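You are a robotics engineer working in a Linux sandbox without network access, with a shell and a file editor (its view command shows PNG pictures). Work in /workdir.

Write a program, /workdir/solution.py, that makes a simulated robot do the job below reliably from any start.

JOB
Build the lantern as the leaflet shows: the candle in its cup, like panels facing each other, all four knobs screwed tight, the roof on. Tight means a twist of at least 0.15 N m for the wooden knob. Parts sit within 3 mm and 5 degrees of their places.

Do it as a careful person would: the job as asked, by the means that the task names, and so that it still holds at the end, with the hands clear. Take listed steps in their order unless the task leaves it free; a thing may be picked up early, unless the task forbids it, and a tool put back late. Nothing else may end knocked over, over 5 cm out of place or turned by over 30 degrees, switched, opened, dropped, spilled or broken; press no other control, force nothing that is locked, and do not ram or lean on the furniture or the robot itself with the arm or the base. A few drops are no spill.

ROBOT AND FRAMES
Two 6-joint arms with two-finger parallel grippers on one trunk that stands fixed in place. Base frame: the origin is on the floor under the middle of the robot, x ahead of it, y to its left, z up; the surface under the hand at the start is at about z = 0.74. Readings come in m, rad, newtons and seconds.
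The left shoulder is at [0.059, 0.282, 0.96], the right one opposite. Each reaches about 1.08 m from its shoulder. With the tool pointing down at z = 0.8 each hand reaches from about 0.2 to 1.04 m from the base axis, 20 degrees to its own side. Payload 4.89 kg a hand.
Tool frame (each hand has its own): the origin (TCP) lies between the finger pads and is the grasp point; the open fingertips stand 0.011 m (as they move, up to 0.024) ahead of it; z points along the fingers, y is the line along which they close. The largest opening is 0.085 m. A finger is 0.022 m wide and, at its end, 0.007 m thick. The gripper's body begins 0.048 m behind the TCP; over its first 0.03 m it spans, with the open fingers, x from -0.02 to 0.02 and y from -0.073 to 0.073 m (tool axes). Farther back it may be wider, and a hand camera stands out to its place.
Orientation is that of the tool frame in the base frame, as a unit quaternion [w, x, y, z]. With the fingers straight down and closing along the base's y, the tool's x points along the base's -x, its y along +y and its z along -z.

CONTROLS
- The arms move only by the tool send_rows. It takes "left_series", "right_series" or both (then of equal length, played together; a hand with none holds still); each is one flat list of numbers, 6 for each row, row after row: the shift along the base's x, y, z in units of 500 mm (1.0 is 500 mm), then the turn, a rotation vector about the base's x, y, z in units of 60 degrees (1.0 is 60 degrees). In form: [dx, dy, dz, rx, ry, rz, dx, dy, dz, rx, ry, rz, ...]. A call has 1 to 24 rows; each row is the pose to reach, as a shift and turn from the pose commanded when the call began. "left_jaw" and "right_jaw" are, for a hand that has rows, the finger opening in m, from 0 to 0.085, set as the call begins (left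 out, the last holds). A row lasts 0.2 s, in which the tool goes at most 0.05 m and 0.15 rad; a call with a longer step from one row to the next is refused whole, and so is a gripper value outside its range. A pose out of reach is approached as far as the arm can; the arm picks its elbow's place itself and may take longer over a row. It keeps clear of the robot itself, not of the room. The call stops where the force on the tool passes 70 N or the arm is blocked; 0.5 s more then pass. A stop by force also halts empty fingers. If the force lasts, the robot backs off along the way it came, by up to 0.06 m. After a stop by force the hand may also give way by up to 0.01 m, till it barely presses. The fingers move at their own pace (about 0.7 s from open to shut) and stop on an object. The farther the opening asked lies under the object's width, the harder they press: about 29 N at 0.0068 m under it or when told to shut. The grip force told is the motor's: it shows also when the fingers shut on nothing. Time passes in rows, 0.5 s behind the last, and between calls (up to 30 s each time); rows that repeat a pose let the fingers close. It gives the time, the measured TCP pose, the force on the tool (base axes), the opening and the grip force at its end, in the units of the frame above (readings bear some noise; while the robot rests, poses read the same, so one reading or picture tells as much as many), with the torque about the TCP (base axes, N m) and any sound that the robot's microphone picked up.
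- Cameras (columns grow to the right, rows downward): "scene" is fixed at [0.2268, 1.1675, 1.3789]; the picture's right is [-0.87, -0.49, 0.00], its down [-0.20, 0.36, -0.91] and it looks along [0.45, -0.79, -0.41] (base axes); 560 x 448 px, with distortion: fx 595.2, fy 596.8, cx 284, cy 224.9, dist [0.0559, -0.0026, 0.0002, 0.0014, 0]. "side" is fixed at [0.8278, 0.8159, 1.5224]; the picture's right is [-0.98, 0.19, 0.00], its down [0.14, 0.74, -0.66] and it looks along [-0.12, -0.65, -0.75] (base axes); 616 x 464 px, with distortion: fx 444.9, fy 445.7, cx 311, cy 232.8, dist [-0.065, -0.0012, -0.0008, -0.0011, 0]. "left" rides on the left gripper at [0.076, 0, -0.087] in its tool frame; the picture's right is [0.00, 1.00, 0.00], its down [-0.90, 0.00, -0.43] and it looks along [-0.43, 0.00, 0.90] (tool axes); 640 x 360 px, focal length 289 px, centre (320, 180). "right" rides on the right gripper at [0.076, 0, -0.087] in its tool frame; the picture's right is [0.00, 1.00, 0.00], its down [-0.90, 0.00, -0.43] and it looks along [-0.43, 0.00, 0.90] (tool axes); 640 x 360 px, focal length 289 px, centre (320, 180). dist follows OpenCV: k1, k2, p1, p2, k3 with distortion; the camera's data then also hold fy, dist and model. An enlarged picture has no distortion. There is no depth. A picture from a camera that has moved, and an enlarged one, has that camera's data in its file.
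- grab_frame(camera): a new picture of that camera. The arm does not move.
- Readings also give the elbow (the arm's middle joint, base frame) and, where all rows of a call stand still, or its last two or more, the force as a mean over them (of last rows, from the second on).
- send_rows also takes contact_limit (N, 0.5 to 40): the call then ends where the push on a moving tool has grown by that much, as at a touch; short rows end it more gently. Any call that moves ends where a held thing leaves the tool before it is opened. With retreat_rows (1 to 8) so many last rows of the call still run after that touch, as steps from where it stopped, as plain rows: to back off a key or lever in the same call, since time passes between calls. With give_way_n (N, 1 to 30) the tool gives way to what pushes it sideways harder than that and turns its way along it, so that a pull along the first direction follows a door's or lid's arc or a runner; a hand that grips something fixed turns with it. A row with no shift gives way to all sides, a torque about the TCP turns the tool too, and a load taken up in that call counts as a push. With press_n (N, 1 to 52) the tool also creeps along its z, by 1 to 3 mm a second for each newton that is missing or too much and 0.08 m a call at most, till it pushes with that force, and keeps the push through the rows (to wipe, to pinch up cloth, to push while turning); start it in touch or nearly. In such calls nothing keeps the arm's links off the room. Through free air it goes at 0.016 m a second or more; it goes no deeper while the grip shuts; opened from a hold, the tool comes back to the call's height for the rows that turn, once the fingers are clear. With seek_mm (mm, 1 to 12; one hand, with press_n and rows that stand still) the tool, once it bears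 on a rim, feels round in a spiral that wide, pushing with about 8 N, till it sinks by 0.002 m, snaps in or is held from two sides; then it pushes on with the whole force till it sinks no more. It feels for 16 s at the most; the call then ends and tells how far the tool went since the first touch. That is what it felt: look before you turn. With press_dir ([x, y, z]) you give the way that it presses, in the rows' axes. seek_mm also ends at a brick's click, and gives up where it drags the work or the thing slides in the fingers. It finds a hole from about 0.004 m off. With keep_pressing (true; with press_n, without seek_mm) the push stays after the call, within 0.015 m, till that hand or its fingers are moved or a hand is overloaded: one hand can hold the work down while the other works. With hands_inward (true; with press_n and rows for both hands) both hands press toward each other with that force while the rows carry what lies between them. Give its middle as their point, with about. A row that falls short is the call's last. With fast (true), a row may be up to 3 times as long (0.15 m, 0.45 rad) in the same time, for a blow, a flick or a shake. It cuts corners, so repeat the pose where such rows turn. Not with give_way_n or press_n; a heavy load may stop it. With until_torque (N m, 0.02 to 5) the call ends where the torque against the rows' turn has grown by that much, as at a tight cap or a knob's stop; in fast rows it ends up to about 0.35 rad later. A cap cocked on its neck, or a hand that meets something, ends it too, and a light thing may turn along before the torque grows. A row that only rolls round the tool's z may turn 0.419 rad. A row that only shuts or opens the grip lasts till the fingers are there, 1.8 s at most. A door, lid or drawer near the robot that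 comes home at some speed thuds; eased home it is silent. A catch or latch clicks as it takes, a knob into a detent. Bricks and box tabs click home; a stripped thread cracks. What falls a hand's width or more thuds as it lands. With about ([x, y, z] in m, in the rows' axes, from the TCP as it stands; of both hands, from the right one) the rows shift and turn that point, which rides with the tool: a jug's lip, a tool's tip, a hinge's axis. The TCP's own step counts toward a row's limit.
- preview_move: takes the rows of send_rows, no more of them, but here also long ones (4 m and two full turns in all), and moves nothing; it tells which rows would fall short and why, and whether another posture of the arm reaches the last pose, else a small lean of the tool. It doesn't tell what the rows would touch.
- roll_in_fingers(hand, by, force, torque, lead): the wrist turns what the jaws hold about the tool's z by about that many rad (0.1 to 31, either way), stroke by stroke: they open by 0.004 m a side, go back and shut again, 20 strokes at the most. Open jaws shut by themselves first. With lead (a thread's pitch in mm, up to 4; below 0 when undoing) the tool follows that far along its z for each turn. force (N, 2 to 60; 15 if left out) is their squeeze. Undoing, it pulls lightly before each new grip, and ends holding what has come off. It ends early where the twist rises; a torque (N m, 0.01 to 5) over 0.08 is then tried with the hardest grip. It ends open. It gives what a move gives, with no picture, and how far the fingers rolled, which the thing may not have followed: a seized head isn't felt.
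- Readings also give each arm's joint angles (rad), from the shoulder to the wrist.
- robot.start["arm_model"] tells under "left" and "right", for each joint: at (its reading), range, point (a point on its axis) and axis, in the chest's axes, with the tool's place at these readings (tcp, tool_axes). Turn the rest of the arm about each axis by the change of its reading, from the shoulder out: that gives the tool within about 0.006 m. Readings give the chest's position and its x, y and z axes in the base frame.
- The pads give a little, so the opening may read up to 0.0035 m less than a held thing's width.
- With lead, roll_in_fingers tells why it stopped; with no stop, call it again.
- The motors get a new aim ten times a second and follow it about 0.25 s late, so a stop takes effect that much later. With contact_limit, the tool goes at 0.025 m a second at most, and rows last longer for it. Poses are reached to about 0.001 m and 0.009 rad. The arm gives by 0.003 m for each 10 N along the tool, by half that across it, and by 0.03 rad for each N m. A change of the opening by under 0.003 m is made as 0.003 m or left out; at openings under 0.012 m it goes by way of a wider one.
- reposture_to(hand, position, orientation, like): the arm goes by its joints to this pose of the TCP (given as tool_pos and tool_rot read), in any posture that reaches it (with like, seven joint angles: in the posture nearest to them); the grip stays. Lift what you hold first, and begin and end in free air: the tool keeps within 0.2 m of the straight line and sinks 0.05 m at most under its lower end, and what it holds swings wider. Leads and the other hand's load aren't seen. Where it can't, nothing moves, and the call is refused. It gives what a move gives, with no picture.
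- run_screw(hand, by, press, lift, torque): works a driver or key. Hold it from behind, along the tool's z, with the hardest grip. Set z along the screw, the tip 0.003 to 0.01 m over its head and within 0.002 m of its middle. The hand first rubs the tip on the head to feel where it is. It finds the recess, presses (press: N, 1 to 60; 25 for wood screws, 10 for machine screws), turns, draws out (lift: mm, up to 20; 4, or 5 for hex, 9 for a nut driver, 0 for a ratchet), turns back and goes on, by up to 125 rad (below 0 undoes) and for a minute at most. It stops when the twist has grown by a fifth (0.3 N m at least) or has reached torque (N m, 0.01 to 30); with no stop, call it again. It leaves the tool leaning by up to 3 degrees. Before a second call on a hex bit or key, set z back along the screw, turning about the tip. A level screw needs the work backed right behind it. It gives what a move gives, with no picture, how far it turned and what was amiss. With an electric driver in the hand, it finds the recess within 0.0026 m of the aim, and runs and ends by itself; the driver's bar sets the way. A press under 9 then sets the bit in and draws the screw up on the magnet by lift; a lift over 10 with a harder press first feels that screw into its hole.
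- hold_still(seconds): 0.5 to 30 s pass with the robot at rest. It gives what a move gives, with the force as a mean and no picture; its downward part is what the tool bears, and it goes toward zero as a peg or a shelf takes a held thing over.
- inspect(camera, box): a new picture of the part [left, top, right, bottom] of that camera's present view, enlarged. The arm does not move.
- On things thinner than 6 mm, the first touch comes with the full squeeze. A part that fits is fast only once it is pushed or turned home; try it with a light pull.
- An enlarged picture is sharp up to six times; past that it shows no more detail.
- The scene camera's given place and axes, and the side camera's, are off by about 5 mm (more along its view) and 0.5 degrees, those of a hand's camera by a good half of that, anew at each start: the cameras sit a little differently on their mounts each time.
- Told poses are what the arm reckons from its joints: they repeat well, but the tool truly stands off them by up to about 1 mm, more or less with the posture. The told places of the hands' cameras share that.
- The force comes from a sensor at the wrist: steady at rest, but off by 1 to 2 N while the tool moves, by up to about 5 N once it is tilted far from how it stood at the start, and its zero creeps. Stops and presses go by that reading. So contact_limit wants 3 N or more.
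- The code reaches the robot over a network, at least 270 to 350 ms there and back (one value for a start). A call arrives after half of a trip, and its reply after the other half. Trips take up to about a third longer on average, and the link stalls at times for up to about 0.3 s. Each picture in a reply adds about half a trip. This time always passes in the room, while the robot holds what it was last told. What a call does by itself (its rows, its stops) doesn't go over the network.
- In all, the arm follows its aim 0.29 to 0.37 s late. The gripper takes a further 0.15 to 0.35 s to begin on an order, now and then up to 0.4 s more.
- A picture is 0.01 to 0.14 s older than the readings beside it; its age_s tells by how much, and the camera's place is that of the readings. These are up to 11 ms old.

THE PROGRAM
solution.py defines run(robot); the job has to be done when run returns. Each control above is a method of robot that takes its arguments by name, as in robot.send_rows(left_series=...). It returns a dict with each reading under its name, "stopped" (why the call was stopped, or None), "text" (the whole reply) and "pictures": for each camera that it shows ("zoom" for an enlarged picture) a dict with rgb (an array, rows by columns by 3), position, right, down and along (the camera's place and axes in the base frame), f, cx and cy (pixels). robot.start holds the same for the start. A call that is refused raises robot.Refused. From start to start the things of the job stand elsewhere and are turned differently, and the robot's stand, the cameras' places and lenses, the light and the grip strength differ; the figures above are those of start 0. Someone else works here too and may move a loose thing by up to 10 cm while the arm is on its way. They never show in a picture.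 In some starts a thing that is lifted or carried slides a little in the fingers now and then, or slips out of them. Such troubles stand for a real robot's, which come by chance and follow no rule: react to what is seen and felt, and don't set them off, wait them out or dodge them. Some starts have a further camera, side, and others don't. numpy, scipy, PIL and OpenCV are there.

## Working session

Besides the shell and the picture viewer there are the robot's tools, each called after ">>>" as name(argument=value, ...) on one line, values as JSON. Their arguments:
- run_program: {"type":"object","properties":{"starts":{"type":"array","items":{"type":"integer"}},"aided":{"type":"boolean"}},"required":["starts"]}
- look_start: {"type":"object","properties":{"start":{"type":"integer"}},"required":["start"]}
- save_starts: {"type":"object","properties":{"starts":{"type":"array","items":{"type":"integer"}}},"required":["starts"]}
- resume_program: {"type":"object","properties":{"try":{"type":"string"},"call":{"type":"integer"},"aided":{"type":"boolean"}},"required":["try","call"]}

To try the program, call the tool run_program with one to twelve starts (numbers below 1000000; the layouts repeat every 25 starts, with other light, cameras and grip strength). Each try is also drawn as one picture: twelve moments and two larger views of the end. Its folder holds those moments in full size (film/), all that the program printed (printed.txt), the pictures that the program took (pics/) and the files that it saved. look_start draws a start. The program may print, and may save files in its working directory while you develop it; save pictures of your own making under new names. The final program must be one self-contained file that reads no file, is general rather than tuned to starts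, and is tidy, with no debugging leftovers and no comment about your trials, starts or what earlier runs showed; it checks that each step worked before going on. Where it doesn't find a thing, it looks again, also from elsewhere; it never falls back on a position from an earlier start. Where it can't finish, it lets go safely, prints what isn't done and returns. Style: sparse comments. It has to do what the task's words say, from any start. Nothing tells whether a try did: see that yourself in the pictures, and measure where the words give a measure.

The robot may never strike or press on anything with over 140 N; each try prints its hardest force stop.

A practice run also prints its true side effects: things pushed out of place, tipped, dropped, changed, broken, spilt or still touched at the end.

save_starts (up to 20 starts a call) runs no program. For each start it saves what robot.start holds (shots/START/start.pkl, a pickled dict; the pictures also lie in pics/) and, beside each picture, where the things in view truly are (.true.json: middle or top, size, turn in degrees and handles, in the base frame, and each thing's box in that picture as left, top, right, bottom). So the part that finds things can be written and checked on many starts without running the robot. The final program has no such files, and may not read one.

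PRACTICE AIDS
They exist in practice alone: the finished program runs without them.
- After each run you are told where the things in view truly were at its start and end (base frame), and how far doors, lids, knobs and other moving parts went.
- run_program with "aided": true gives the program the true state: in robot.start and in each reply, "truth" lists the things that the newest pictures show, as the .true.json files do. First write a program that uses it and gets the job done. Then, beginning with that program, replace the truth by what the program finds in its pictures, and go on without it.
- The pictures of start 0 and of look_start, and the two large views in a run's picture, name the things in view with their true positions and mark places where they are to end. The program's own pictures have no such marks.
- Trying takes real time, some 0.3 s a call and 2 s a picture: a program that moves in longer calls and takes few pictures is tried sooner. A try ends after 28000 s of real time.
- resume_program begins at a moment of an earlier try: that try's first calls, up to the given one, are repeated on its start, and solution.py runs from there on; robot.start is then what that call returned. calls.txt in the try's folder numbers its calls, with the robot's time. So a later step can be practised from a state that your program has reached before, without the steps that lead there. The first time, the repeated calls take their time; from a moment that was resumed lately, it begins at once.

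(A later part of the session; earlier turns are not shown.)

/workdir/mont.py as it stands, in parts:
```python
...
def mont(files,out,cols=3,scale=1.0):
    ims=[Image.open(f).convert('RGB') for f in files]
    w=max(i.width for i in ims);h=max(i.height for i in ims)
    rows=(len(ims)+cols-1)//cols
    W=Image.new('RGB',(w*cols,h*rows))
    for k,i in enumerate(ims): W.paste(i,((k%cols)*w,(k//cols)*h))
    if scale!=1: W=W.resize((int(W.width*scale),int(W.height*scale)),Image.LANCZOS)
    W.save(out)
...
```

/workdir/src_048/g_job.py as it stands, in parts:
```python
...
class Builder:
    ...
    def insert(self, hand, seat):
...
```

>>> run_program(starts=[117,118,119,120,121,122,123,124,125,126])

```text
start 117: the program ran to its end; ended at 1571 s after 428 calls; force stops 0; side effects: none; picture: runs/048_start117/film.png
truly, at the start (base frame, m): lantern base middle [0.858, 0.046, 0.815], turned 111.0 degrees; candle cup middle [0.759, -0.127, 0.749], turned -85.0 degrees; flameless candle middle [0.763, -0.347, 0.778], turned 105.0 degrees; corner post middle [0.688, 0.272, 0.795], turned -73.0 degrees; corner post middle [0.722, 0.369, 0.795], turned -57.0 degrees; corner post middle [0.895, 0.364, 0.795], turned -80.0 degrees; corner post middle [0.955, 0.317, 0.795], turned -67.0 degrees; arched panel middle [0.762, 0.215, 0.799], turned -90.0 degrees; crossed panel middle [0.804, 0.215, 0.799], turned -90.0 degrees; arched panel middle [0.846, 0.215, 0.799], turned -90.0 degrees; crossed panel middle [0.888, 0.215, 0.799], turned -90.0 degrees; top frame middle [0.924, -0.234, 0.746], turned -79.0 degrees; lantern roof middle [1.006, -0.391, 0.771], turned 179.0 degrees; wooden knob middle [0.645, 0.123, 0.753], turned -180.0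 degrees; wooden knob middle [0.653, -0.22, 0.753], turned -24.0 degrees; wooden knob middle [0.712, -0.198, 0.753], turned -44.0 degrees
truly, at the end (base frame, m): lantern base middle [0.71, 0.011, 0.815], turned 111.0 degrees; candle cup middle [0.711, 0.01, 0.771], turned -94.0 degrees; flameless candle middle [0.711, 0.01, 0.804], turned 127.0 degrees; corner post middle [0.741, 0.081, 0.817], turned -68.0 degrees; corner post middle [0.68, -0.059, 0.817], turned -159.0 degrees; corner post middle [0.64, 0.041, 0.817], turned -69.0 degrees; corner post middle [0.78, -0.02, 0.817], turned -68.0 degrees; arched panel middle [0.69, 0.06, 0.819], turned -159.0 degrees; crossed panel middle [0.66, -0.009, 0.819], turned 112.0 degrees; arched panel middle [0.73, -0.04, 0.819], turned -159.0 degrees; crossed panel middle [0.761, 0.03, 0.819], turned -68.0 degrees; top frame middle [0.711, 0.011, 0.878], turned -69.0 degrees; lantern roof middle [0.711, 0.01, 0.908], turned -158.0 degrees; wooden knob middle [0.64, 0.041, 0.897], turned -54.0 degrees; wooden knob middle [0.78, -0.02, 0.897], turned 83.0 degrees; wooden knob middle [0.68, -0.059, 0.897], turned 34.0 degrees
The lantern is built.

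start 118: the program ran to its end; ended at 1766 s after 503 calls; force stops 0; side effects: none; picture: runs/048_start118/film.png
truly, at the start (base frame, m): lantern base middle [0.951, 0.083, 0.815], turned 110.0 degrees; candle cup middle [0.737, -0.163, 0.749], turned -174.0 degrees; flameless candle middle [0.771, -0.275, 0.778], turned 102.0 degrees; corner post middle [0.741, 0.343, 0.795], turned -111.0 degrees; corner post middle [0.747, 0.47, 0.795], turned -81.0 degrees; corner post middle [0.996, 0.358, 0.795], turned -117.0 degrees; corner post middle [0.821, 0.478, 0.795], turned -90.0 degrees; arched panel middle [0.812, 0.265, 0.799], turned -90.0 degrees; crossed panel middle [0.854, 0.265, 0.799], turned -90.0 degrees; arched panel middle [0.896, 0.265, 0.799], turned -90.0 degrees; crossed panel middle [0.938, 0.265, 0.799], turned -90.0 degrees; top frame middle [0.92, -0.158, 0.746], turned -86.0 degrees; lantern roof middle [0.962, -0.348, 0.771], turned -170.0 degrees; wooden knob middle [0.783, 0.108, 0.753], turned 167.0 degrees; wooden knob middle [0.729, -0.053, 0.753], turned -133.0 degrees; wooden knob middle [0.82, -0.477, 0.753], turned -82.0 degrees
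truly, at the end (base frame, m): lantern base middle [0.733, 0.025, 0.815], turned 143.0 degrees; candle cup middle [0.734, 0.026, 0.771], turned 179.0 degrees; flameless candle middle [0.735, 0.026, 0.804], turned 125.0 degrees; corner post middle [0.658, 0.015, 0.817], turned -127.0 degrees; corner post middle [0.744, -0.05, 0.817], turned -127.0 degrees; corner post middle [0.809, 0.036, 0.817], turned -127.0 degrees; corner post middle [0.723, 0.101, 0.817], turned -127.0 degrees; arched panel middle [0.701, -0.017, 0.819], turned -37.0 degrees; crossed panel middle [0.69, 0.059, 0.819], turned 53.0 degrees; arched panel middle [0.766, 0.069, 0.819], turned -37.0 degrees; crossed panel middle [0.776, -0.007, 0.819], turned -127.0 degrees; top frame middle [0.735, 0.025, 0.878], turned -37.0 degrees; lantern roof middle [0.735, 0.025, 0.908], turned -127.0 degrees; wooden knob middle [0.658, 0.014, 0.897], turned -66.0 degrees; wooden knob middle [0.744, -0.051, 0.897], turned -110.0 degrees; wooden knob middle [0.723, 0.101, 0.897], turned 21.0 degrees
Setback: the cup is not where it was
The lantern is built.

start 119: the program ran to its end; ended at 1654 s after 468 calls; force stops 0; side effects: none; picture: runs/048_start119/film.png
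truly, at the start (base frame, m): lantern base middle [0.742, 0.049, 0.815], turned -112.0 degrees; candle cup middle [0.866, -0.322, 0.749], turned -26.0 degrees; flameless candle middle [0.666, -0.264, 0.778], turned 153.0 degrees; corner post middle [0.731, 0.336, 0.795], turned -83.0 degrees; corner post middle [0.776, 0.362, 0.795], turned -61.0 degrees; corner post middle [0.856, 0.31, 0.795], turned -72.0 degrees; corner post middle [0.882, 0.427, 0.795], turned -66.0 degrees; arched panel middle [0.762, 0.215, 0.799], turned -90.0 degrees; crossed panel middle [0.804, 0.215, 0.799], turned -90.0 degrees; arched panel middle [0.846, 0.215, 0.799], turned -90.0 degrees; crossed panel middle [0.888, 0.215, 0.799], turned -90.0 degrees; top frame middle [0.806, -0.165, 0.746], turned 174.0 degrees; lantern roof middle [1.079, -0.357, 0.771], turned -145.0 degrees; wooden knob middle [0.738, -0.349, 0.753], turned -111.0 degrees; wooden knob middle [0.647, -0.401, 0.753], turned 81.0 degrees; wooden knob middle [0.987, -0.257, 0.753], turned -37.0 degrees
truly, at the end (base frame, m): lantern base middle [0.686, 0.05, 0.815], turned -121.0 degrees; candle cup middle [0.687, 0.05, 0.771], turned -12.0 degrees; flameless candle middle [0.687, 0.051, 0.804], turned -173.0 degrees; corner post middle [0.705, -0.024, 0.817], turned -121.0 degrees; corner post middle [0.613, 0.031, 0.817], turned -121.0 degrees; corner post middle [0.761, 0.068, 0.817], turned -121.0 degrees; corner post middle [0.668, 0.124, 0.817], turned -121.0 degrees; arched panel middle [0.659, 0.004, 0.819], turned -31.0 degrees; crossed panel middle [0.641, 0.077, 0.819], turned 59.0 degrees; arched panel middle [0.715, 0.096, 0.819], turned -31.0 degrees; crossed panel middle [0.733, 0.022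, 0.819], turned -121.0 degrees; top frame middle [0.687, 0.05, 0.878], turned 149.0 degrees; lantern roof middle [0.687, 0.051, 0.908], turned -121.0 degrees; wooden knob middle [0.612, 0.031, 0.897], turned -18.0 degrees; wooden knob middle [0.704, -0.025, 0.897], turned 162.0 degrees; wooden knob middle [0.668, 0.124, 0.897], turned 25.0 degrees
The lantern is built.

start 120: the program ran to its end; ended at 1850 s after 548 calls; force stops 0; side effects: none; picture: runs/048_start120/film.png
truly, at the start (base frame, m): lantern base middle [0.719, 0.071, 0.815], turned 179.0 degrees; candle cup middle [0.965, -0.139, 0.749], turned 134.0 degrees; flameless candle middle [1.042, -0.354, 0.778], turned -49.0 degrees; corner post middle [0.688, 0.318, 0.795], turned -70.0 degrees; corner post middle [0.733, 0.452, 0.795], turned -73.0 degrees; corner post middle [0.822, 0.424, 0.795], turned -123.0 degrees; corner post middle [0.871, 0.465, 0.795], turned -85.0 degrees; arched panel middle [0.762, 0.265, 0.799], turned -90.0 degrees; crossed panel middle [0.804, 0.265, 0.799], turned -90.0 degrees; arched panel middle [0.846, 0.265, 0.799], turned -90.0 degrees; crossed panel middle [0.888, 0.265, 0.799], turned -90.0 degrees; top frame middle [0.921, 0.099, 0.746], turned -60.0 degrees; lantern roof middle [0.857, -0.128, 0.771], turned 19.0 degrees; wooden knob middle [0.891, -0.353, 0.753], turned 94.0 degrees; wooden knob middle [0.894, -0.489, 0.753], turned 91.0 degrees; wooden knob middle [0.686, -0.314, 0.753], turned 142.0 degrees
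truly, at the end (base frame, m): lantern base middle [0.692, 0.044, 0.815], turned 178.0 degrees; candle cup middle [0.692, 0.043, 0.771], turned 154.0 degrees; flameless candle middle [0.691, 0.042, 0.804], turned -22.0 degrees; corner post middle [0.748, 0.095, 0.817], turned -92.0 degrees; corner post middle [0.64, 0.1, 0.817], turned -91.0 degrees; corner post middle [0.743, -0.013, 0.817], turned 178.0 degrees; corner post middle [0.636, -0.008, 0.817], turned -94.0 degrees; arched panel middle [0.694, 0.098, 0.819], turned 177.0 degrees; crossed panel middle [0.639, 0.045, 0.819], turned 88.0 degrees; arched panel middle [0.69, -0.011, 0.819], turned 178.0 degrees; crossed panel middle [0.745, 0.041, 0.819], turned -93.0 degrees; top frame middle [0.693, 0.043, 0.878], turned -92.0 degrees; lantern roof middle [0.692, 0.043, 0.908], turned -2.0 degrees; wooden knob middle [0.636, -0.008, 0.897], turned -171.0 degrees; wooden knob middle [0.744, -0.013, 0.897], turned -175.0 degrees; wooden knob middle [0.64, 0.1, 0.897], turned -127.0 degrees
Setback: the cup slipped out of the fingers
The lantern is built.

start 121: the program ran to its end; ended at 1559 s after 433 calls; force stops 0; side effects: none; picture: runs/048_start121/film.png
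truly, at the start (base frame, m): lantern base middle [0.897, 0.071, 0.815], turned 65.0 degrees; candle cup middle [0.654, -0.134, 0.749], turned -152.0 degrees; flameless candle middle [0.665, -0.287, 0.778], turned 143.0 degrees; corner post middle [0.78, 0.358, 0.795], turned -99.0 degrees; corner post middle [0.752, 0.497, 0.795], turned -110.0 degrees; corner post middle [0.8, 0.434, 0.795], turned -116.0 degrees; corner post middle [0.969, 0.385, 0.795], turned -121.0 degrees; arched panel middle [0.762, 0.265, 0.799], turned -90.0 degrees; crossed panel middle [0.804, 0.265, 0.799], turned -90.0 degrees; arched panel middle [0.846, 0.265, 0.799], turned -90.0 degrees; crossed panel middle [0.888, 0.265, 0.799], turned -90.0 degrees; top frame middle [0.922, -0.183, 0.746], turned 86.0 degrees; lantern roof middle [0.778, -0.197, 0.771], turned 87.0 degrees; wooden knob middle [0.728, -0.309, 0.753], turned -8.0 degrees; wooden knob middle [0.8, -0.404, 0.753], turned 73.0 degrees; wooden knob middle [0.988, -0.363, 0.753], turned 30.0 degrees
truly, at the end (base frame, m): lantern base middle [0.72, 0.007, 0.815], turned 66.0 degrees; candle cup middle [0.72, 0.008, 0.771], turned 170.0 degrees; flameless candle middle [0.721, 0.009, 0.804], turned 149.0 degrees; corner post middle [0.693, 0.079, 0.817], turned -113.0 degrees; corner post middle [0.649, -0.02, 0.817], turned -115.0 degrees; corner post middle [0.792, 0.034, 0.817], turned -114.0 degrees; corner post middle [0.748, -0.064, 0.817], turned -114.0 degrees; arched panel middle [0.699, -0.042, 0.819], turned -24.0 degrees; crossed panel middle [0.672, 0.029, 0.819], turned 66.0 degrees; arched panel middle [0.742, 0.057, 0.819], turned -24.0 degrees; crossed panel middle [0.77, -0.015, 0.819], turned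 -114.0 degrees; top frame middle [0.721, 0.008, 0.878], turned 66.0 degrees; lantern roof middle [0.721, 0.009, 0.908], turned 156.0 degrees; wooden knob middle [0.748, -0.064, 0.897], turned 37.0 degrees; wooden knob middle [0.649, -0.02, 0.897], turned 172.0 degrees; wooden knob middle [0.792, 0.035, 0.897], turned 123.0 degrees
The lantern is built.

start 122: the program ran to its end; ended at 1602 s after 458 calls; force stops 0; side effects: none; picture: runs/048_start122/film.png
truly, at the start (base frame, m): lantern base middle [0.792, -0.018, 0.815], turned -161.0 degrees; candle cup middle [1.062, -0.244, 0.749], turned -69.0 degrees; flameless candle middle [0.752, -0.221, 0.778], turned 77.0 degrees; corner post middle [0.863, 0.314, 0.795], turned -96.0 degrees; corner post middle [0.887, 0.398, 0.795], turned -130.0 degrees; corner post middle [0.938, 0.283, 0.795], turned -103.0 degrees; corner post middle [0.838, 0.397, 0.795], turned -111.0 degrees; arched panel middle [0.812, 0.165, 0.799], turned -90.0 degrees; crossed panel middle [0.854, 0.165, 0.799], turned -90.0 degrees; arched panel middle [0.896, 0.165, 0.799], turned -90.0 degrees; crossed panel middle [0.938, 0.165, 0.799], turned -90.0 degrees; top frame middle [0.882, -0.27, 0.746], turned -100.0 degrees; lantern roof middle [1.064, -0.377, 0.771], turned 55.0 degrees; wooden knob middle [0.737, -0.335, 0.753], turned 177.0 degrees; wooden knob middle [0.716, -0.283, 0.753], turned 105.0 degrees; wooden knob middle [0.687, -0.175, 0.753], turned 143.0 degrees
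truly, at the end (base frame, m): lantern base middle [0.711, -0.016, 0.815], turned 179.0 degrees; candle cup middle [0.711, -0.016, 0.771], turned -54.0 degrees; flameless candle middle [0.711, -0.015, 0.804], turned 91.0 degrees; corner post middle [0.658, 0.039, 0.817], turned -91.0 degrees; corner post middle [0.655, -0.07, 0.817], turned 179.0 degrees; corner post middle [0.763, -0.072, 0.817], turned -91.0 degrees; corner post middle [0.766, 0.037, 0.817], turned -91.0 degrees; arched panel middle [0.712, 0.037, 0.819], turned 179.0 degrees; crossed panel middle [0.657, -0.014, 0.819], turned 89.0 degrees; arched panel middle [0.709, -0.071, 0.819], turned 179.0 degrees; crossed panel middle [0.765, -0.017, 0.819], turned -91.0 degrees; top frame middle [0.71, -0.017, 0.878], turned -91.0 degrees; lantern roof middle [0.71, -0.016, 0.908], turned 89.0 degrees; wooden knob middle [0.656, -0.069, 0.897], turned -79.0 degrees; wooden knob middle [0.658, 0.039, 0.897], turned -117.0 degrees; wooden knob middle [0.764, -0.072, 0.897], turned -166.0 degrees
The lantern is built.

start 123: the program ran to its end; ended at 2217 s after 731 calls; force stops 0; side effects: none; picture: runs/048_start123/film.png
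truly, at the start (base frame, m): lantern base middle [0.849, 0.013, 0.815], turned -178.0 degrees; candle cup middle [0.695, -0.046, 0.749], turned -98.0 degrees; flameless candle middle [0.77, -0.231, 0.778], turned -106.0 degrees; corner post middle [0.685, 0.209, 0.795], turned -88.0 degrees; corner post middle [0.812, 0.411, 0.795], turned -99.0 degrees; corner post middle [0.779, 0.346, 0.795], turned -78.0 degrees; corner post middle [0.913, 0.408, 0.795], turned -74.0 degrees; arched panel middle [0.762, 0.215, 0.799], turned -90.0 degrees; crossed panel middle [0.804, 0.215, 0.799], turned -90.0 degrees; arched panel middle [0.846, 0.215, 0.799], turned -90.0 degrees; crossed panel middle [0.888, 0.215, 0.799], turned -90.0 degrees; top frame middle [0.945, -0.188, 0.746], turned -114.0 degrees; lantern roof middle [1.051, -0.446, 0.771], turned 52.0 degrees; wooden knob middle [0.691, -0.466, 0.753], turned -150.0 degrees; wooden knob middle [0.689, -0.349, 0.753], turned -12.0 degrees; wooden knob middle [0.93, -0.362, 0.753], turned -71.0 degrees
truly, at the end (base frame, m): lantern base middle [0.736, 0.005, 0.815], turned 171.0 degrees; candle cup middle [0.737, 0.005, 0.771], turned -92.0 degrees; flameless candle middle [0.738, 0.004, 0.804], turned -86.0 degrees; corner post middle [0.799, 0.049, 0.817], turned -99.0 degrees; corner post middle [0.674, -0.039, 0.817], turned -100.0 degrees; corner post middle [0.692, 0.067, 0.817], turned -99.0 degrees; corner post middle [0.78, -0.058, 0.817], turned -99.0 degrees; arched panel middle [0.745, 0.058, 0.819], turned -10.0 degrees; crossed panel middle [0.684, 0.014, 0.819], turned 80.0 degrees; arched panel middle [0.727, -0.049, 0.819], turned -10.0 degrees; crossed panel middle [0.789, -0.003,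 0.819], turned -100.0 degrees; top frame middle [0.736, 0.004, 0.878], turned -100.0 degrees; lantern roof middle [0.736, 0.005, 0.908], turned 81.0 degrees; wooden knob middle [0.692, 0.067, 0.897], turned 4.0 degrees; wooden knob middle [0.674, -0.04, 0.897], turned 93.0 degrees; wooden knob middle [0.798, 0.049, 0.897], turned 46.0 degrees
Setback: the post slipped out of the fingers
Setback: the arched panel does not go in
Setback: the arched panel slipped out of the fingers
The lantern is built.

start 124: the program ran to its end; ended at 1860 s after 539 calls; force stops 0; side effects: none; picture: runs/048_start124/film.png
truly, at the start (base frame, m): lantern base middle [0.928, -0.083, 0.815], turned -103.0 degrees; candle cup middle [0.66, -0.351, 0.749], turned -83.0 degrees; flameless candle middle [0.759, -0.1, 0.778], turned 88.0 degrees; corner post middle [0.668, 0.168, 0.795], turned -76.0 degrees; corner post middle [0.782, 0.29, 0.795], turned -108.0 degrees; corner post middle [0.881, 0.263, 0.795], turned -116.0 degrees; corner post middle [0.916, 0.206, 0.795], turned -74.0 degrees; arched panel middle [0.762, 0.115, 0.799], turned -90.0 degrees; crossed panel middle [0.804, 0.115, 0.799], turned -90.0 degrees; arched panel middle [0.846, 0.115, 0.799], turned -90.0 degrees; crossed panel middle [0.888, 0.115, 0.799], turned -90.0 degrees; top frame middle [0.806, -0.338, 0.746], turned -102.0 degrees; lantern roof middle [0.754, -0.544, 0.771], turned 37.0 degrees; wooden knob middle [1.116, -0.501, 0.753], turned -174.0 degrees; wooden knob middle [0.947, -0.329, 0.753], turned 169.0 degrees; wooden knob middle [0.964, -0.255, 0.753], turned 168.0 degrees
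truly, at the end (base frame, m): lantern base middle [0.68, -0.076, 0.815], turned -143.0 degrees; candle cup middle [0.68, -0.077, 0.771], turned -121.0 degrees; flameless candle middle [0.679, -0.078, 0.804], turned 66.0 degrees; corner post middle [0.69, 0.0, 0.817], turned -53.0 degrees; corner post middle [0.603, -0.065, 0.817], turned -143.0 degrees; corner post middle [0.669, -0.152, 0.817], turned -143.0 degrees; corner post middle [0.756, -0.087, 0.817], turned -143.0 degrees; arched panel middle [0.636, -0.109, 0.819], turned -53.0 degrees; crossed panel middle [0.646, -0.033, 0.819], turned 37.0 degrees; arched panel middle [0.723, -0.043, 0.819], turned -53.0 degrees; crossed panel middle [0.712, -0.12, 0.819], turned -143.0 degrees; top frame middle [0.68, -0.076, 0.878], turned -53.0 degrees; lantern roof middle [0.68, -0.077, 0.908], turned 37.0 degrees; wooden knob middle [0.755, -0.087, 0.897], turned -42.0 degrees; wooden knob middle [0.69, -0.001, 0.897], turned -87.0 degrees; wooden knob middle [0.604, -0.066, 0.897], turned -88.0 degrees
Setback: the candle is not where it was
Setback: the lantern is not where it was
The lantern is built.

start 125: the program ran to its end; ended at 1669 s after 477 calls; force stops 0; side effects: none; picture: runs/048_start125/film.png
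truly, at the start (base frame, m): lantern base middle [0.887, 0.13, 0.815], turned -97.0 degrees; candle cup middle [0.637, 0.151, 0.749], turned 94.0 degrees; flameless candle middle [0.747, 0.188, 0.778], turned -22.0 degrees; corner post middle [0.761, 0.482, 0.795], turned -102.0 degrees; corner post middle [0.785, 0.545, 0.795], turned -81.0 degrees; corner post middle [0.978, 0.347, 0.795], turned -100.0 degrees; corner post middle [0.858, 0.547, 0.795], turned -116.0 degrees; arched panel middle [0.762, 0.315, 0.799], turned -90.0 degrees; crossed panel middle [0.804, 0.315, 0.799], turned -90.0 degrees; arched panel middle [0.846, 0.315, 0.799], turned -90.0 degrees; crossed panel middle [0.888, 0.315, 0.799], turned -90.0 degrees; top frame middle [0.998, -0.127, 0.746], turned 180.0 degrees; lantern roof middle [0.797, -0.12, 0.771], turned 57.0 degrees; wooden knob middle [0.967, -0.256, 0.753], turned -32.0 degrees; wooden knob middle [0.888, -0.293, 0.753], turned 81.0 degrees; wooden knob middle [0.802, -0.31, 0.753], turned 140.0 degrees
truly, at the end (base frame, m): lantern base middle [0.726, 0.035, 0.815], turned -62.0 degrees; candle cup middle [0.727, 0.035, 0.771], turned 62.0 degrees; flameless candle middle [0.728, 0.034, 0.804], turned -9.0 degrees; corner post middle [0.703, -0.038, 0.817], turned -152.0 degrees; corner post middle [0.749, 0.108, 0.817], turned -62.0 degrees; corner post middle [0.799, 0.012, 0.817], turned -151.0 degrees; corner post middle [0.653, 0.058, 0.817], turned 118.0 degrees; arched panel middle [0.678, 0.009, 0.819], turned -62.0 degrees; crossed panel middle [0.701, 0.082, 0.819], turned -152.0 degrees; arched panel middle [0.774, 0.06, 0.819], turned -62.0 degrees; crossed panel middle [0.751, -0.014, 0.819],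 turned -152.0 degrees; top frame middle [0.725, 0.035, 0.878], turned -152.0 degrees; lantern roof middle [0.726, 0.034, 0.908], turned 28.0 degrees; wooden knob middle [0.749, 0.108, 0.897], turned 85.0 degrees; wooden knob middle [0.704, -0.038, 0.897], turned 174.0 degrees; wooden knob middle [0.799, 0.012, 0.897], turned -93.0 degrees
Setback: the knob is not where it was
The lantern is built.

start 126: the program ran to its end; ended at 1710 s after 483 calls; force stops 0; side effects: none; picture: runs/048_start126/film.png
truly, at the start (base frame, m): lantern base middle [0.883, -0.095, 0.815], turned -161.0 degrees; candle cup middle [0.704, -0.111, 0.749], turned -156.0 degrees; flameless candle middle [0.823, -0.286, 0.778], turned 63.0 degrees; corner post middle [0.847, 0.253, 0.795], turned -117.0 degrees; corner post middle [0.747, 0.197, 0.795], turned -91.0 degrees; corner post middle [1.016, 0.235, 0.795], turned -70.0 degrees; corner post middle [0.85, 0.3, 0.795], turned -61.0 degrees; arched panel middle [0.812, 0.115, 0.799], turned -90.0 degrees; crossed panel middle [0.854, 0.115, 0.799], turned -90.0 degrees; arched panel middle [0.896, 0.115, 0.799], turned -90.0 degrees; crossed panel middle [0.938, 0.115, 0.799], turned -90.0 degrees; top frame middle [1.115, -0.509, 0.746], turned 7.0 degrees; lantern roof middle [0.846, -0.586, 0.771], turned -152.0 degrees; wooden knob middle [1.052, -0.247, 0.753], turned -13.0 degrees; wooden knob middle [0.815, -0.46, 0.753], turned -136.0 degrees; wooden knob middle [0.962, -0.248, 0.753], turned 59.0 degrees
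truly, at the end (base frame, m): lantern base middle [0.729, -0.014, 0.815], turned -125.0 degrees; candle cup middle [0.729, -0.014, 0.771], turned -166.0 degrees; flameless candle middle [0.729, -0.015, 0.804], turned 87.0 degrees; corner post middle [0.742, -0.089, 0.817], turned -125.0 degrees; corner post middle [0.654, -0.027, 0.817], turned -125.0 degrees; corner post middle [0.805, -0.001, 0.817], turned -126.0 degrees; corner post middle [0.716, 0.062, 0.817], turned -35.0 degrees; arched panel middle [0.698, -0.058, 0.819], turned -35.0 degrees; crossed panel middle [0.684, 0.017, 0.819], turned 55.0 degrees; arched panel middle [0.76, 0.031, 0.819], turned -35.0 degrees; crossed panel middle [0.773, -0.045, 0.819], turned 55.0 degrees; top frame middle [0.729, -0.014, 0.878], turned 55.0 degrees; lantern roof middle [0.729, -0.014, 0.908], turned -35.0 degrees; wooden knob middle [0.717, 0.061, 0.897], turned 67.0 degrees; wooden knob middle [0.742, -0.089, 0.897], turned -67.0 degrees; wooden knob middle [0.654, -0.027, 0.897], turned 158.0 degrees
Setback: the cup is not where it was
The lantern is built.
```

```bash
cd /workdir && ls runs/048_start123 runs/048_start123/film | head -40; cat mont.py | head -20; python3 - <<'E'
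from PIL import Image
print(Image.open('/workdir/runs/048_start123/film.png').size)
E
```

```text
runs/048_start123:
calls.txt
film
film.png
pics
printed.txt
solution.py

runs/048_start123/film:
00_0s.png
01_48s.png
02_112s.png
03_191s.png
04_307s.png
05_431s.png
06_674s.png
07_877s.png
08_1113s.png
09_1369s.png
10_1724s.png
11_2217s.png
import sys
from PIL import Image
def mont(files,out,cols=3,scale=1.0):
    ims=[Image.open(f).convert('RGB') for f in files]
    w=max(i.width for i in ims);h=max(i.height for i in ims)
    rows=(len(ims)+cols-1)//cols
    W=Image.new('RGB',(w*cols,h*rows))
    for k,i in enumerate(ims): W.paste(i,((k%cols)*w,(k//cols)*h))
    if scale!=1: W=W.resize((int(W.width*scale),int(W.height*scale)),Image.LANCZOS)
    W.save(out)
if __name__=='__main__':
    mont(sys.argv[4:],sys.argv[1],int(sys.argv[2]),float(sys.argv[3]))
(1280, 1000)
```

View /workdir/runs/048_start123/film.png

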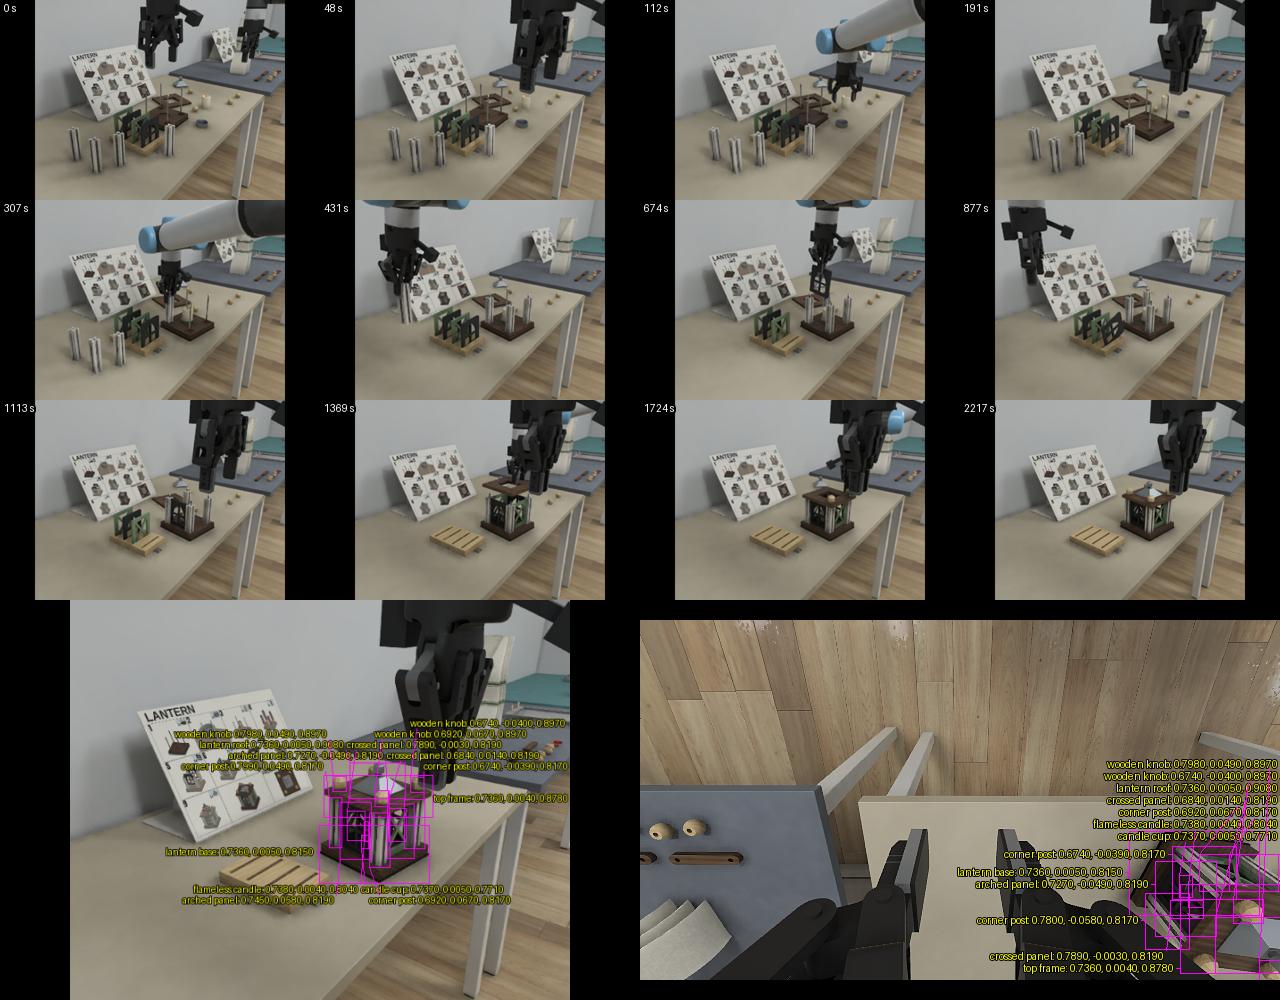

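```bash
cd /workdir && ls runs/048_start123/pics | tail -6; python3 - <<'E'
import glob
from mont import mont
F=[]
for s in range(117,127):
    P=sorted(glob.glob(f'runs/048_start{s}/pics/*.png'))
    P=[p for p in P if 'zoom' not in p and 'scene' not in p and 'side' not in p]
    print(s,P[-3:])
E
tail -12 runs/048_start123/calls.txt | cut -c1-200
```

```text
785_zoom.json
785_zoom.png
792_right.json
792_right.png
793_zoom.json
793_zoom.png
117 ['runs/048_start117/pics/468_right.png', 'runs/048_start117/pics/477_right.png', 'runs/048_start117/pics/484_right.png']
118 ['runs/048_start118/pics/544_right.png', 'runs/048_start118/pics/552_right.png', 'runs/048_start118/pics/561_right.png']
119 ['runs/048_start119/pics/509_right.png', 'runs/048_start119/pics/518_right.png', 'runs/048_start119/pics/525_right.png']
120 ['runs/048_start120/pics/590_right.png', 'runs/048_start120/pics/598_right.png', 'runs/048_start120/pics/607_right.png']
121 ['runs/048_start121/pics/471_right.png', 'runs/048_start121/pics/479_right.png', 'runs/048_start121/pics/487_right.png']
122 ['runs/048_start122/pics/499_right.png', 'runs/048_start122/pics/509_right.png', 'runs/048_start122/pics/515_right.png']
123 ['runs/048_start123/pics/775_right.png', 'runs/048_start123/pics/784_right.png', 'runs/048_start123/pics/792_right.png']
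124 ['runs/048_start124/pics/582_right.png', 'runs/048_start124/pics/591_right.png', 'runs/048_start124/pics/598_right.png']
125 ['runs/048_start125/pics/518_right.png', 'runs/048_start125/pics/525_right.png', 'runs/048_start125/pics/533_right.png']
126 ['runs/048_start126/pics/524_right.png', 'runs/048_start126/pics/533_right.png', 'runs/048_start126/pics/540_right.png']
720 2198.0 s send_rows
721 2198.3 s grab_frame
722 2198.8 s inspect
723 2201.0 s send_rows
724 2202.3 s send_rows
725 2204.1 s send_rows
726 2207.8 s send_rows
727 2209.8 s send_rows
728 2211.3 s send_rows
729 2211.6 s grab_frame
730 2212.1 s inspect
731 2217.2 s send_rows
```

```bash
cd /workdir && cat > dev/ends.py <<'E'
import glob,sys
sys.path.insert(0,'/workdir')
from mont import mont
F=[]
for d in sorted(glob.glob(f'/workdir/runs/{sys.argv[1]}_start*')):
    P=[p for p in sorted(glob.glob(d+'/pics/*.png'),key=lambda p:int(p.split('/')[-1].split('_')[0])) if p.endswith(('left.png','right.png'))]
    F.append(P[-1])
mont(F,'/workdir/ends.png',3,0.8)
E
python3 dev/ends.py 048
```

```text
(no output)
```

View /workdir/ends.png

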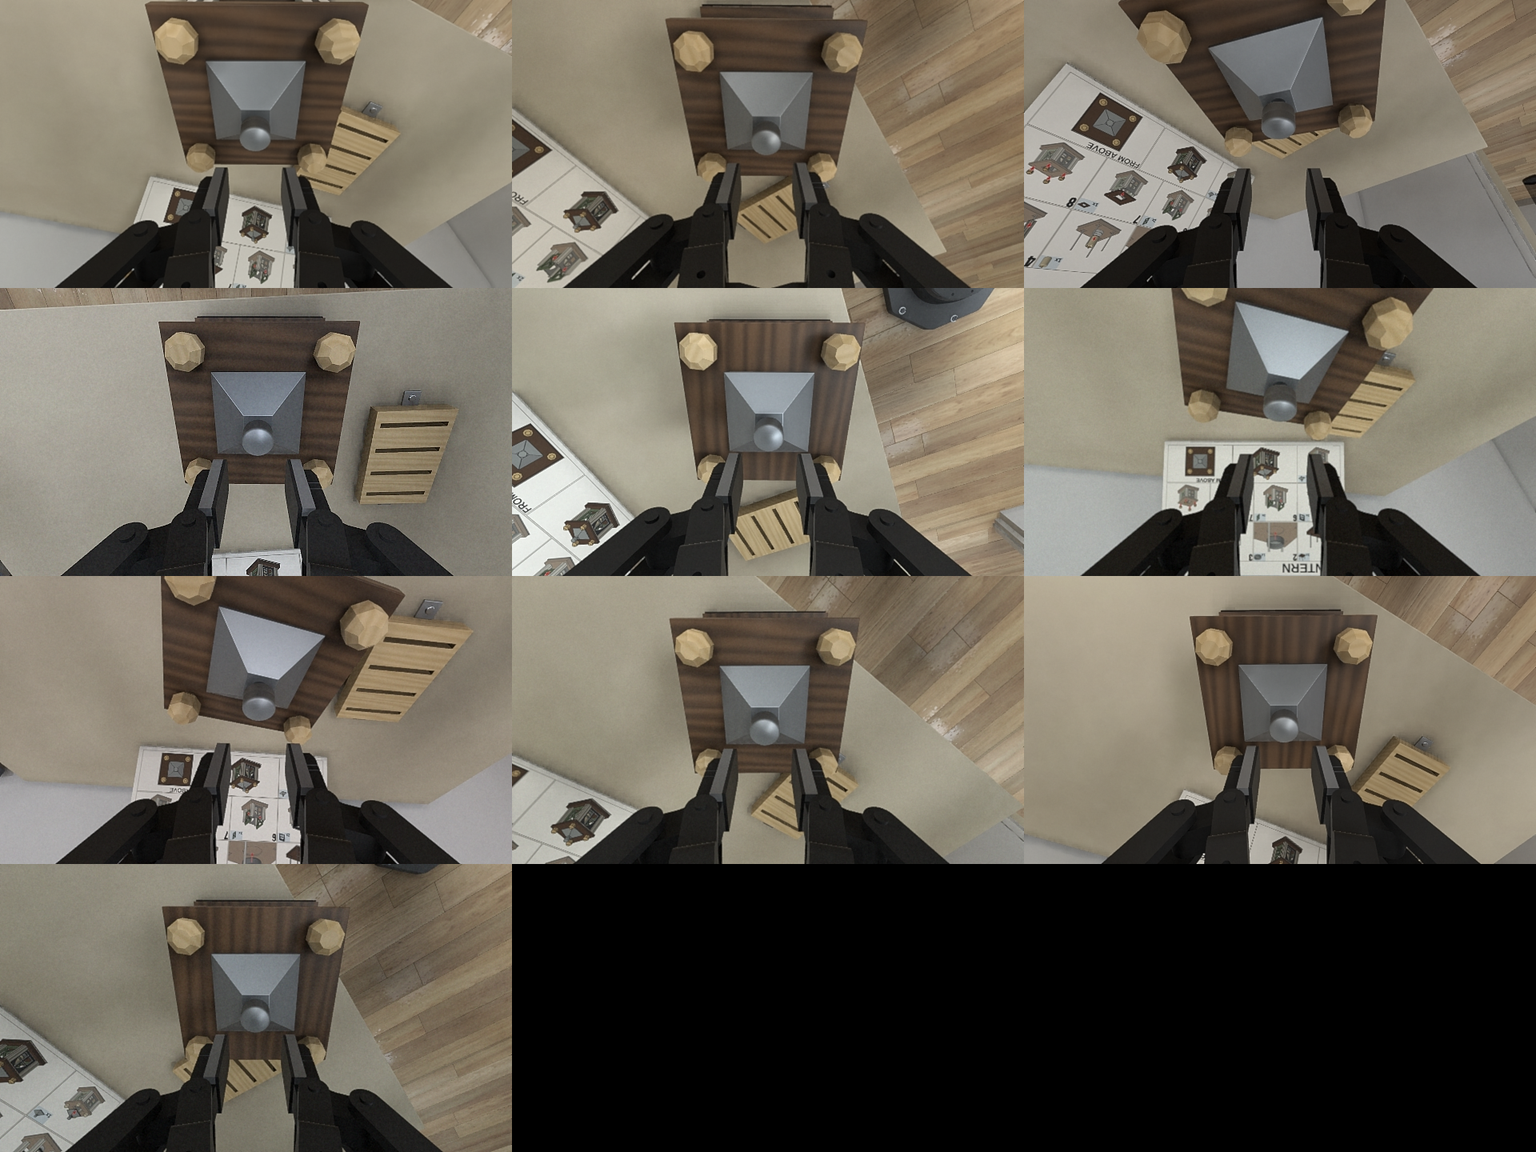

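```bash
cd /workdir && awk '$2>590 && $2<900' runs/048_start123/calls.txt | grep -v send_rows | cut -c1-60 | tr '\n' ';'; echo; ls runs/048_start123/pics | grep png | sed -n 60,130p | tr '\n' ' '; cat runs/048_start123/printed.txt; echo; cat runs/048_start124/printed.txt
```

```text
250 595.4 s grab_frame;251 595.9 s inspect;252 596.4 s inspect;272 632.5 s grab_frame;273 633.0 s inspect;274 633.5 s inspect;294 670.3 s grab_frame;295 670.8 s inspect;296 671.3 s inspect;316 702.3 s grab_frame;317 702.8 s inspect;318 703.3 s inspect;337 740.4 s grab_frame;338 740.9 s inspect;339 741.3 s inspect;359 774.1 s grab_frame;360 774.6 s inspect;361 775.1 s inspect;383 822.7 s grab_frame;397 851.7 s grab_frame;399 855.8 s grab_frame;401 858.7 s grab_frame;403 861.9 s grab_frame;405 866.1 s grab_frame;407 870.6 s grab_frame;409 873.6 s grab_frame;411 876.7 s grab_frame;413 881.7 s grab_frame;416 887.7 s grab_frame;418 891.8 s grab_frame;420 894.9 s grab_frame;422 897.9 s grab_frame;
221_left.png 223_left.png 225_left.png 227_left.png 230_left.png 232_left.png 234_left.png 236_left.png 239_right.png 241_right.png 244_right.png 246_right.png 248_right.png 250_right.png 252_right.png 254_right.png 256_right.png 260_left.png 268_left.png 270_zoom.png 279_left.png 280_zoom.png 282_left.png 291_left.png 292_zoom.png 293_zoom.png 314_left.png 315_zoom.png 316_zoom.png 337_left.png 338_zoom.png 339_zoom.png 360_left.png 361_zoom.png 362_zoom.png 382_left.png 383_zoom.png 384_zoom.png 405_left.png 406_zoom.png 407_zoom.png 430_left.png 445_left.png 447_left.png 449_left.png 451_left.png 453_left.png 455_left.png 457_left.png 459_left.png 462_left.png 465_right.png 467_right.png 469_right.png 471_right.png 473_right.png 475_right.png 477_right.png 479_right.png 481_right.png 485_left.png 493_left.png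 501_left.png 510_left.png 511_zoom.png 512_zoom.png 526_left.png 527_zoom.png 530_left.png 538_left.png 540_left.png Setback: the post slipped out of the fingers
Setback: the arched panel does not go in
Setback: the arched panel slipped out of the fingers
The lantern is built.

Setback: the candle is not where it was
Setback: the lantern is not where it was
The lantern is built.
```

```bash
cd /workdir && P=runs/048_start123/pics; python3 mont.py m.png 3 0.8 $P/268_left.png $P/279_left.png $P/282_left.png $P/291_left.png $P/292_zoom.png $P/293_zoom.png $P/405_left.png $P/406_zoom.png $P/407_zoom.png $P/430_left.png $P/485_left.png $P/493_left.png
```

```text
(no output)
```

View /workdir/m.png

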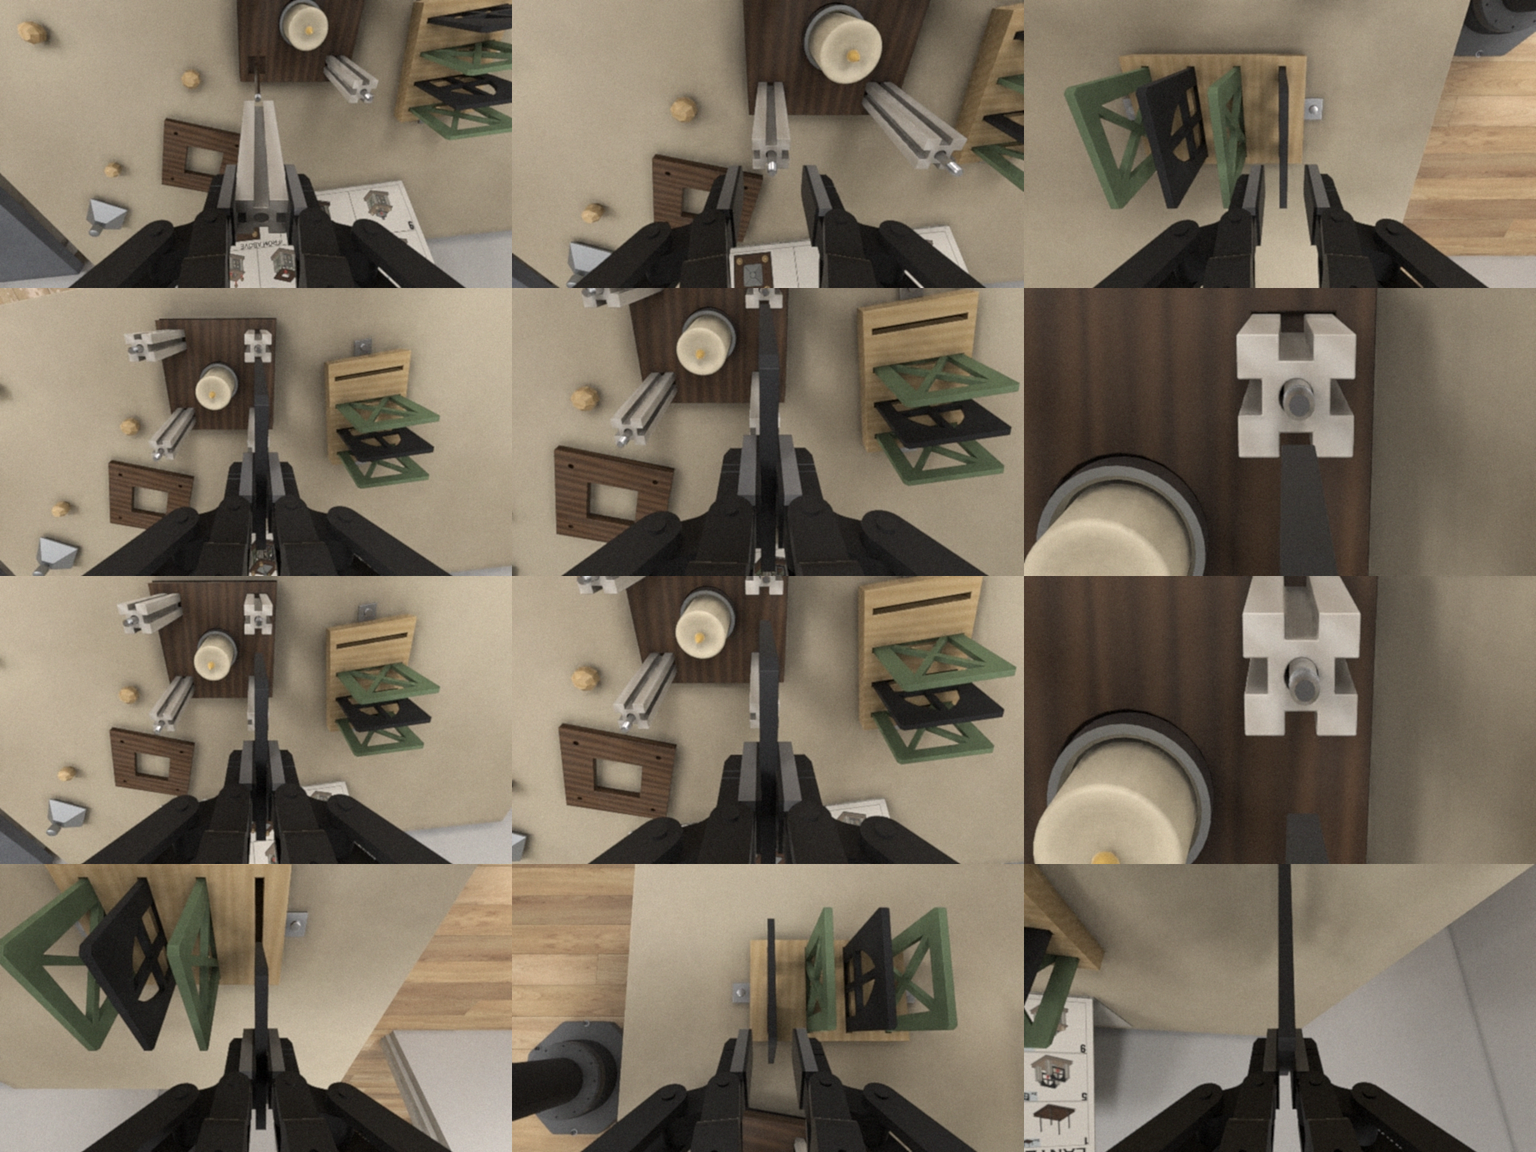

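```bash
cd /workdir && ls dev exp; cat dev/slips.py | head -40; cat runs/048_start123/pics/292_zoom.json; ls runs/048_start123/pics | head -20; sed -n 225,275p runs/048_start123/calls.txt | tr '\n' ';'
```

```text
dev:
cal.py
cal2.py
cases.json
cases.py
common.py
cupflip.py
cupflip2.py
cupflip3.py
debug.py
dims.py
dims2.py
dims3.py
dims4.py
dims5.py
dims6.py
ed.py
edge.py
edge2.py
ends.py
ex_lib.py
find.py
flip.py
flipk.py
gripset.py
griptest.py
kin.py
knobs.py
knobz.py
knobz2.py
knobz3.py
leaf.py
mkinj.py
mock.py
mockfall.py
mounts.pkl
ortho.py
pads.py
perch.py
replan.py
restock.py
right.py
rims.py
rodfit.py
rodfit2.py
rodset.pkl
rodset.py
rodview.py
scores.py
shapes0.py
slips.py
steps.py
stock.py

exp:
flip.py
flip2.py
flip3.py
inj1.py
inj2.py
inj3.py
inj4.py
knobprobe.py
lean.py
mis.py
resurvey.py
seek.py
stop_candle.py
stop_knob.py
stop_top.py
tight.py
tipping.py
import glob,re,collections
rows=[]; carries=0; nruns=0
for d in sorted(glob.glob('/workdir/runs/0[123]*_start*')):
    run=d.split('/')[-1]
    if run[:3] not in ('016','017','024','027','029','030','031','034','037'): continue
    try: L=open(d+'/log.txt').read().splitlines()
    except: continue
    nruns+=1; w=None; c=0
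    for i,l in enumerate(L):
        if '  width' in l: w=i; carries+=1; c+=1
        if 'SETBACK' in l and 'slipped out' in l:
            if any('INJECT' in x for x in L[w:i]): continue
            n=int(l.split()[0][1:]); n0=int(L[w].split()[0][1:])
            take=[x for x in L[:w] if re.match(r'#\d+ [LR] \(',x)][-1]
            t=re.search(r'\((\S+) (\S+) (\S+)\|',take).groups()
            last=[x for x in L[w:i] if re.match(r'#\d+ [LR] \(',x)]
            p=re.search(r'\((\S+) (\S+) (\S+)\|',last[-1]).groups() if last else t
            txt=[x for x in L[w:i] if 'TEXT' in x]
            row=re.search(r'row (\d+)',txt[-1])[1] if txt and 'row' in txt[-1] else '?'
            print(run,l.split('the ')[1].split(' slipped')[0].ljust(14),'pick',c,'calls after grip',n-n0,'row',row,'last z above pick %.0f'%(float(p[2])-float(t[2])),'thud' if any('thud' in x for x in txt) else '')
print(nruns,carries)
{"position": [0.6668, 0.0702, 1.0957], "right": [0.1642, 0.9864, 0.0002], "down": [0.8905, -0.1483, 0.4301], "along": [0.4242, -0.0705, -0.9028], "f": 406.1, "cx": 311.6, "cy": 147.7, "age_s": 0.114}000_left.json
000_left.png
000_right.json
000_right.png
000_scene.json
000_scene.png
000_side.json
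000_side.png
003_left.json
003_left.png
005_zoom.json
005_zoom.png
006_zoom.json
006_zoom.png
009_left.json
009_left.png
011_left.json
011_left.png
014_left.json
014_left.png
225 535.1 s send_rows;226 540.4 s send_rows;227 544.1 s send_rows;228 545.2 s send_rows;229 545.5 s grab_frame;230 546.1 s inspect;231 548.5 s send_rows;232 549.9 s send_rows;233 551.8 s send_rows;234 555.5 s send_rows;235 560.9 s send_rows;236 564.2 s send_rows;237 565.8 s send_rows;238 567.3 s send_rows;239 567.6 s grab_frame;240 568.1 s inspect;241 572.8 s send_rows;242 573.1 s grab_frame;243 576.1 s send_rows;244 577.8 s send_rows;245 579.6 s send_rows;246 585.4 s send_rows;247 590.7 s send_rows;248 594.0 s send_rows;249 595.1 s send_rows;250 595.4 s grab_frame;251 595.9 s inspect;252 596.4 s inspect;253 598.7 s send_rows;254 600.0 s send_rows;255 602.0 s send_rows;256 605.1 s send_rows;257 606.6 s send_rows;258 607.7 s send_rows;259 610.8 s send_rows;260 612.3 s send_rows;261 613.4 s send_rows;262 616.4 s send_rows;263 618.0 s send_rows;264 619.1 s send_rows;265 621.8 s send_rows;266 623.4 s send_rows;267 624.5 s send_rows;268 627.3 s send_rows;269 629.4 s send_rows;270 630.9 s send_rows;271 632.0 s send_rows;272 632.5 s grab_frame;273 633.0 s inspect;274 633.5 s inspect;275 635.8 s send_rows;
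```

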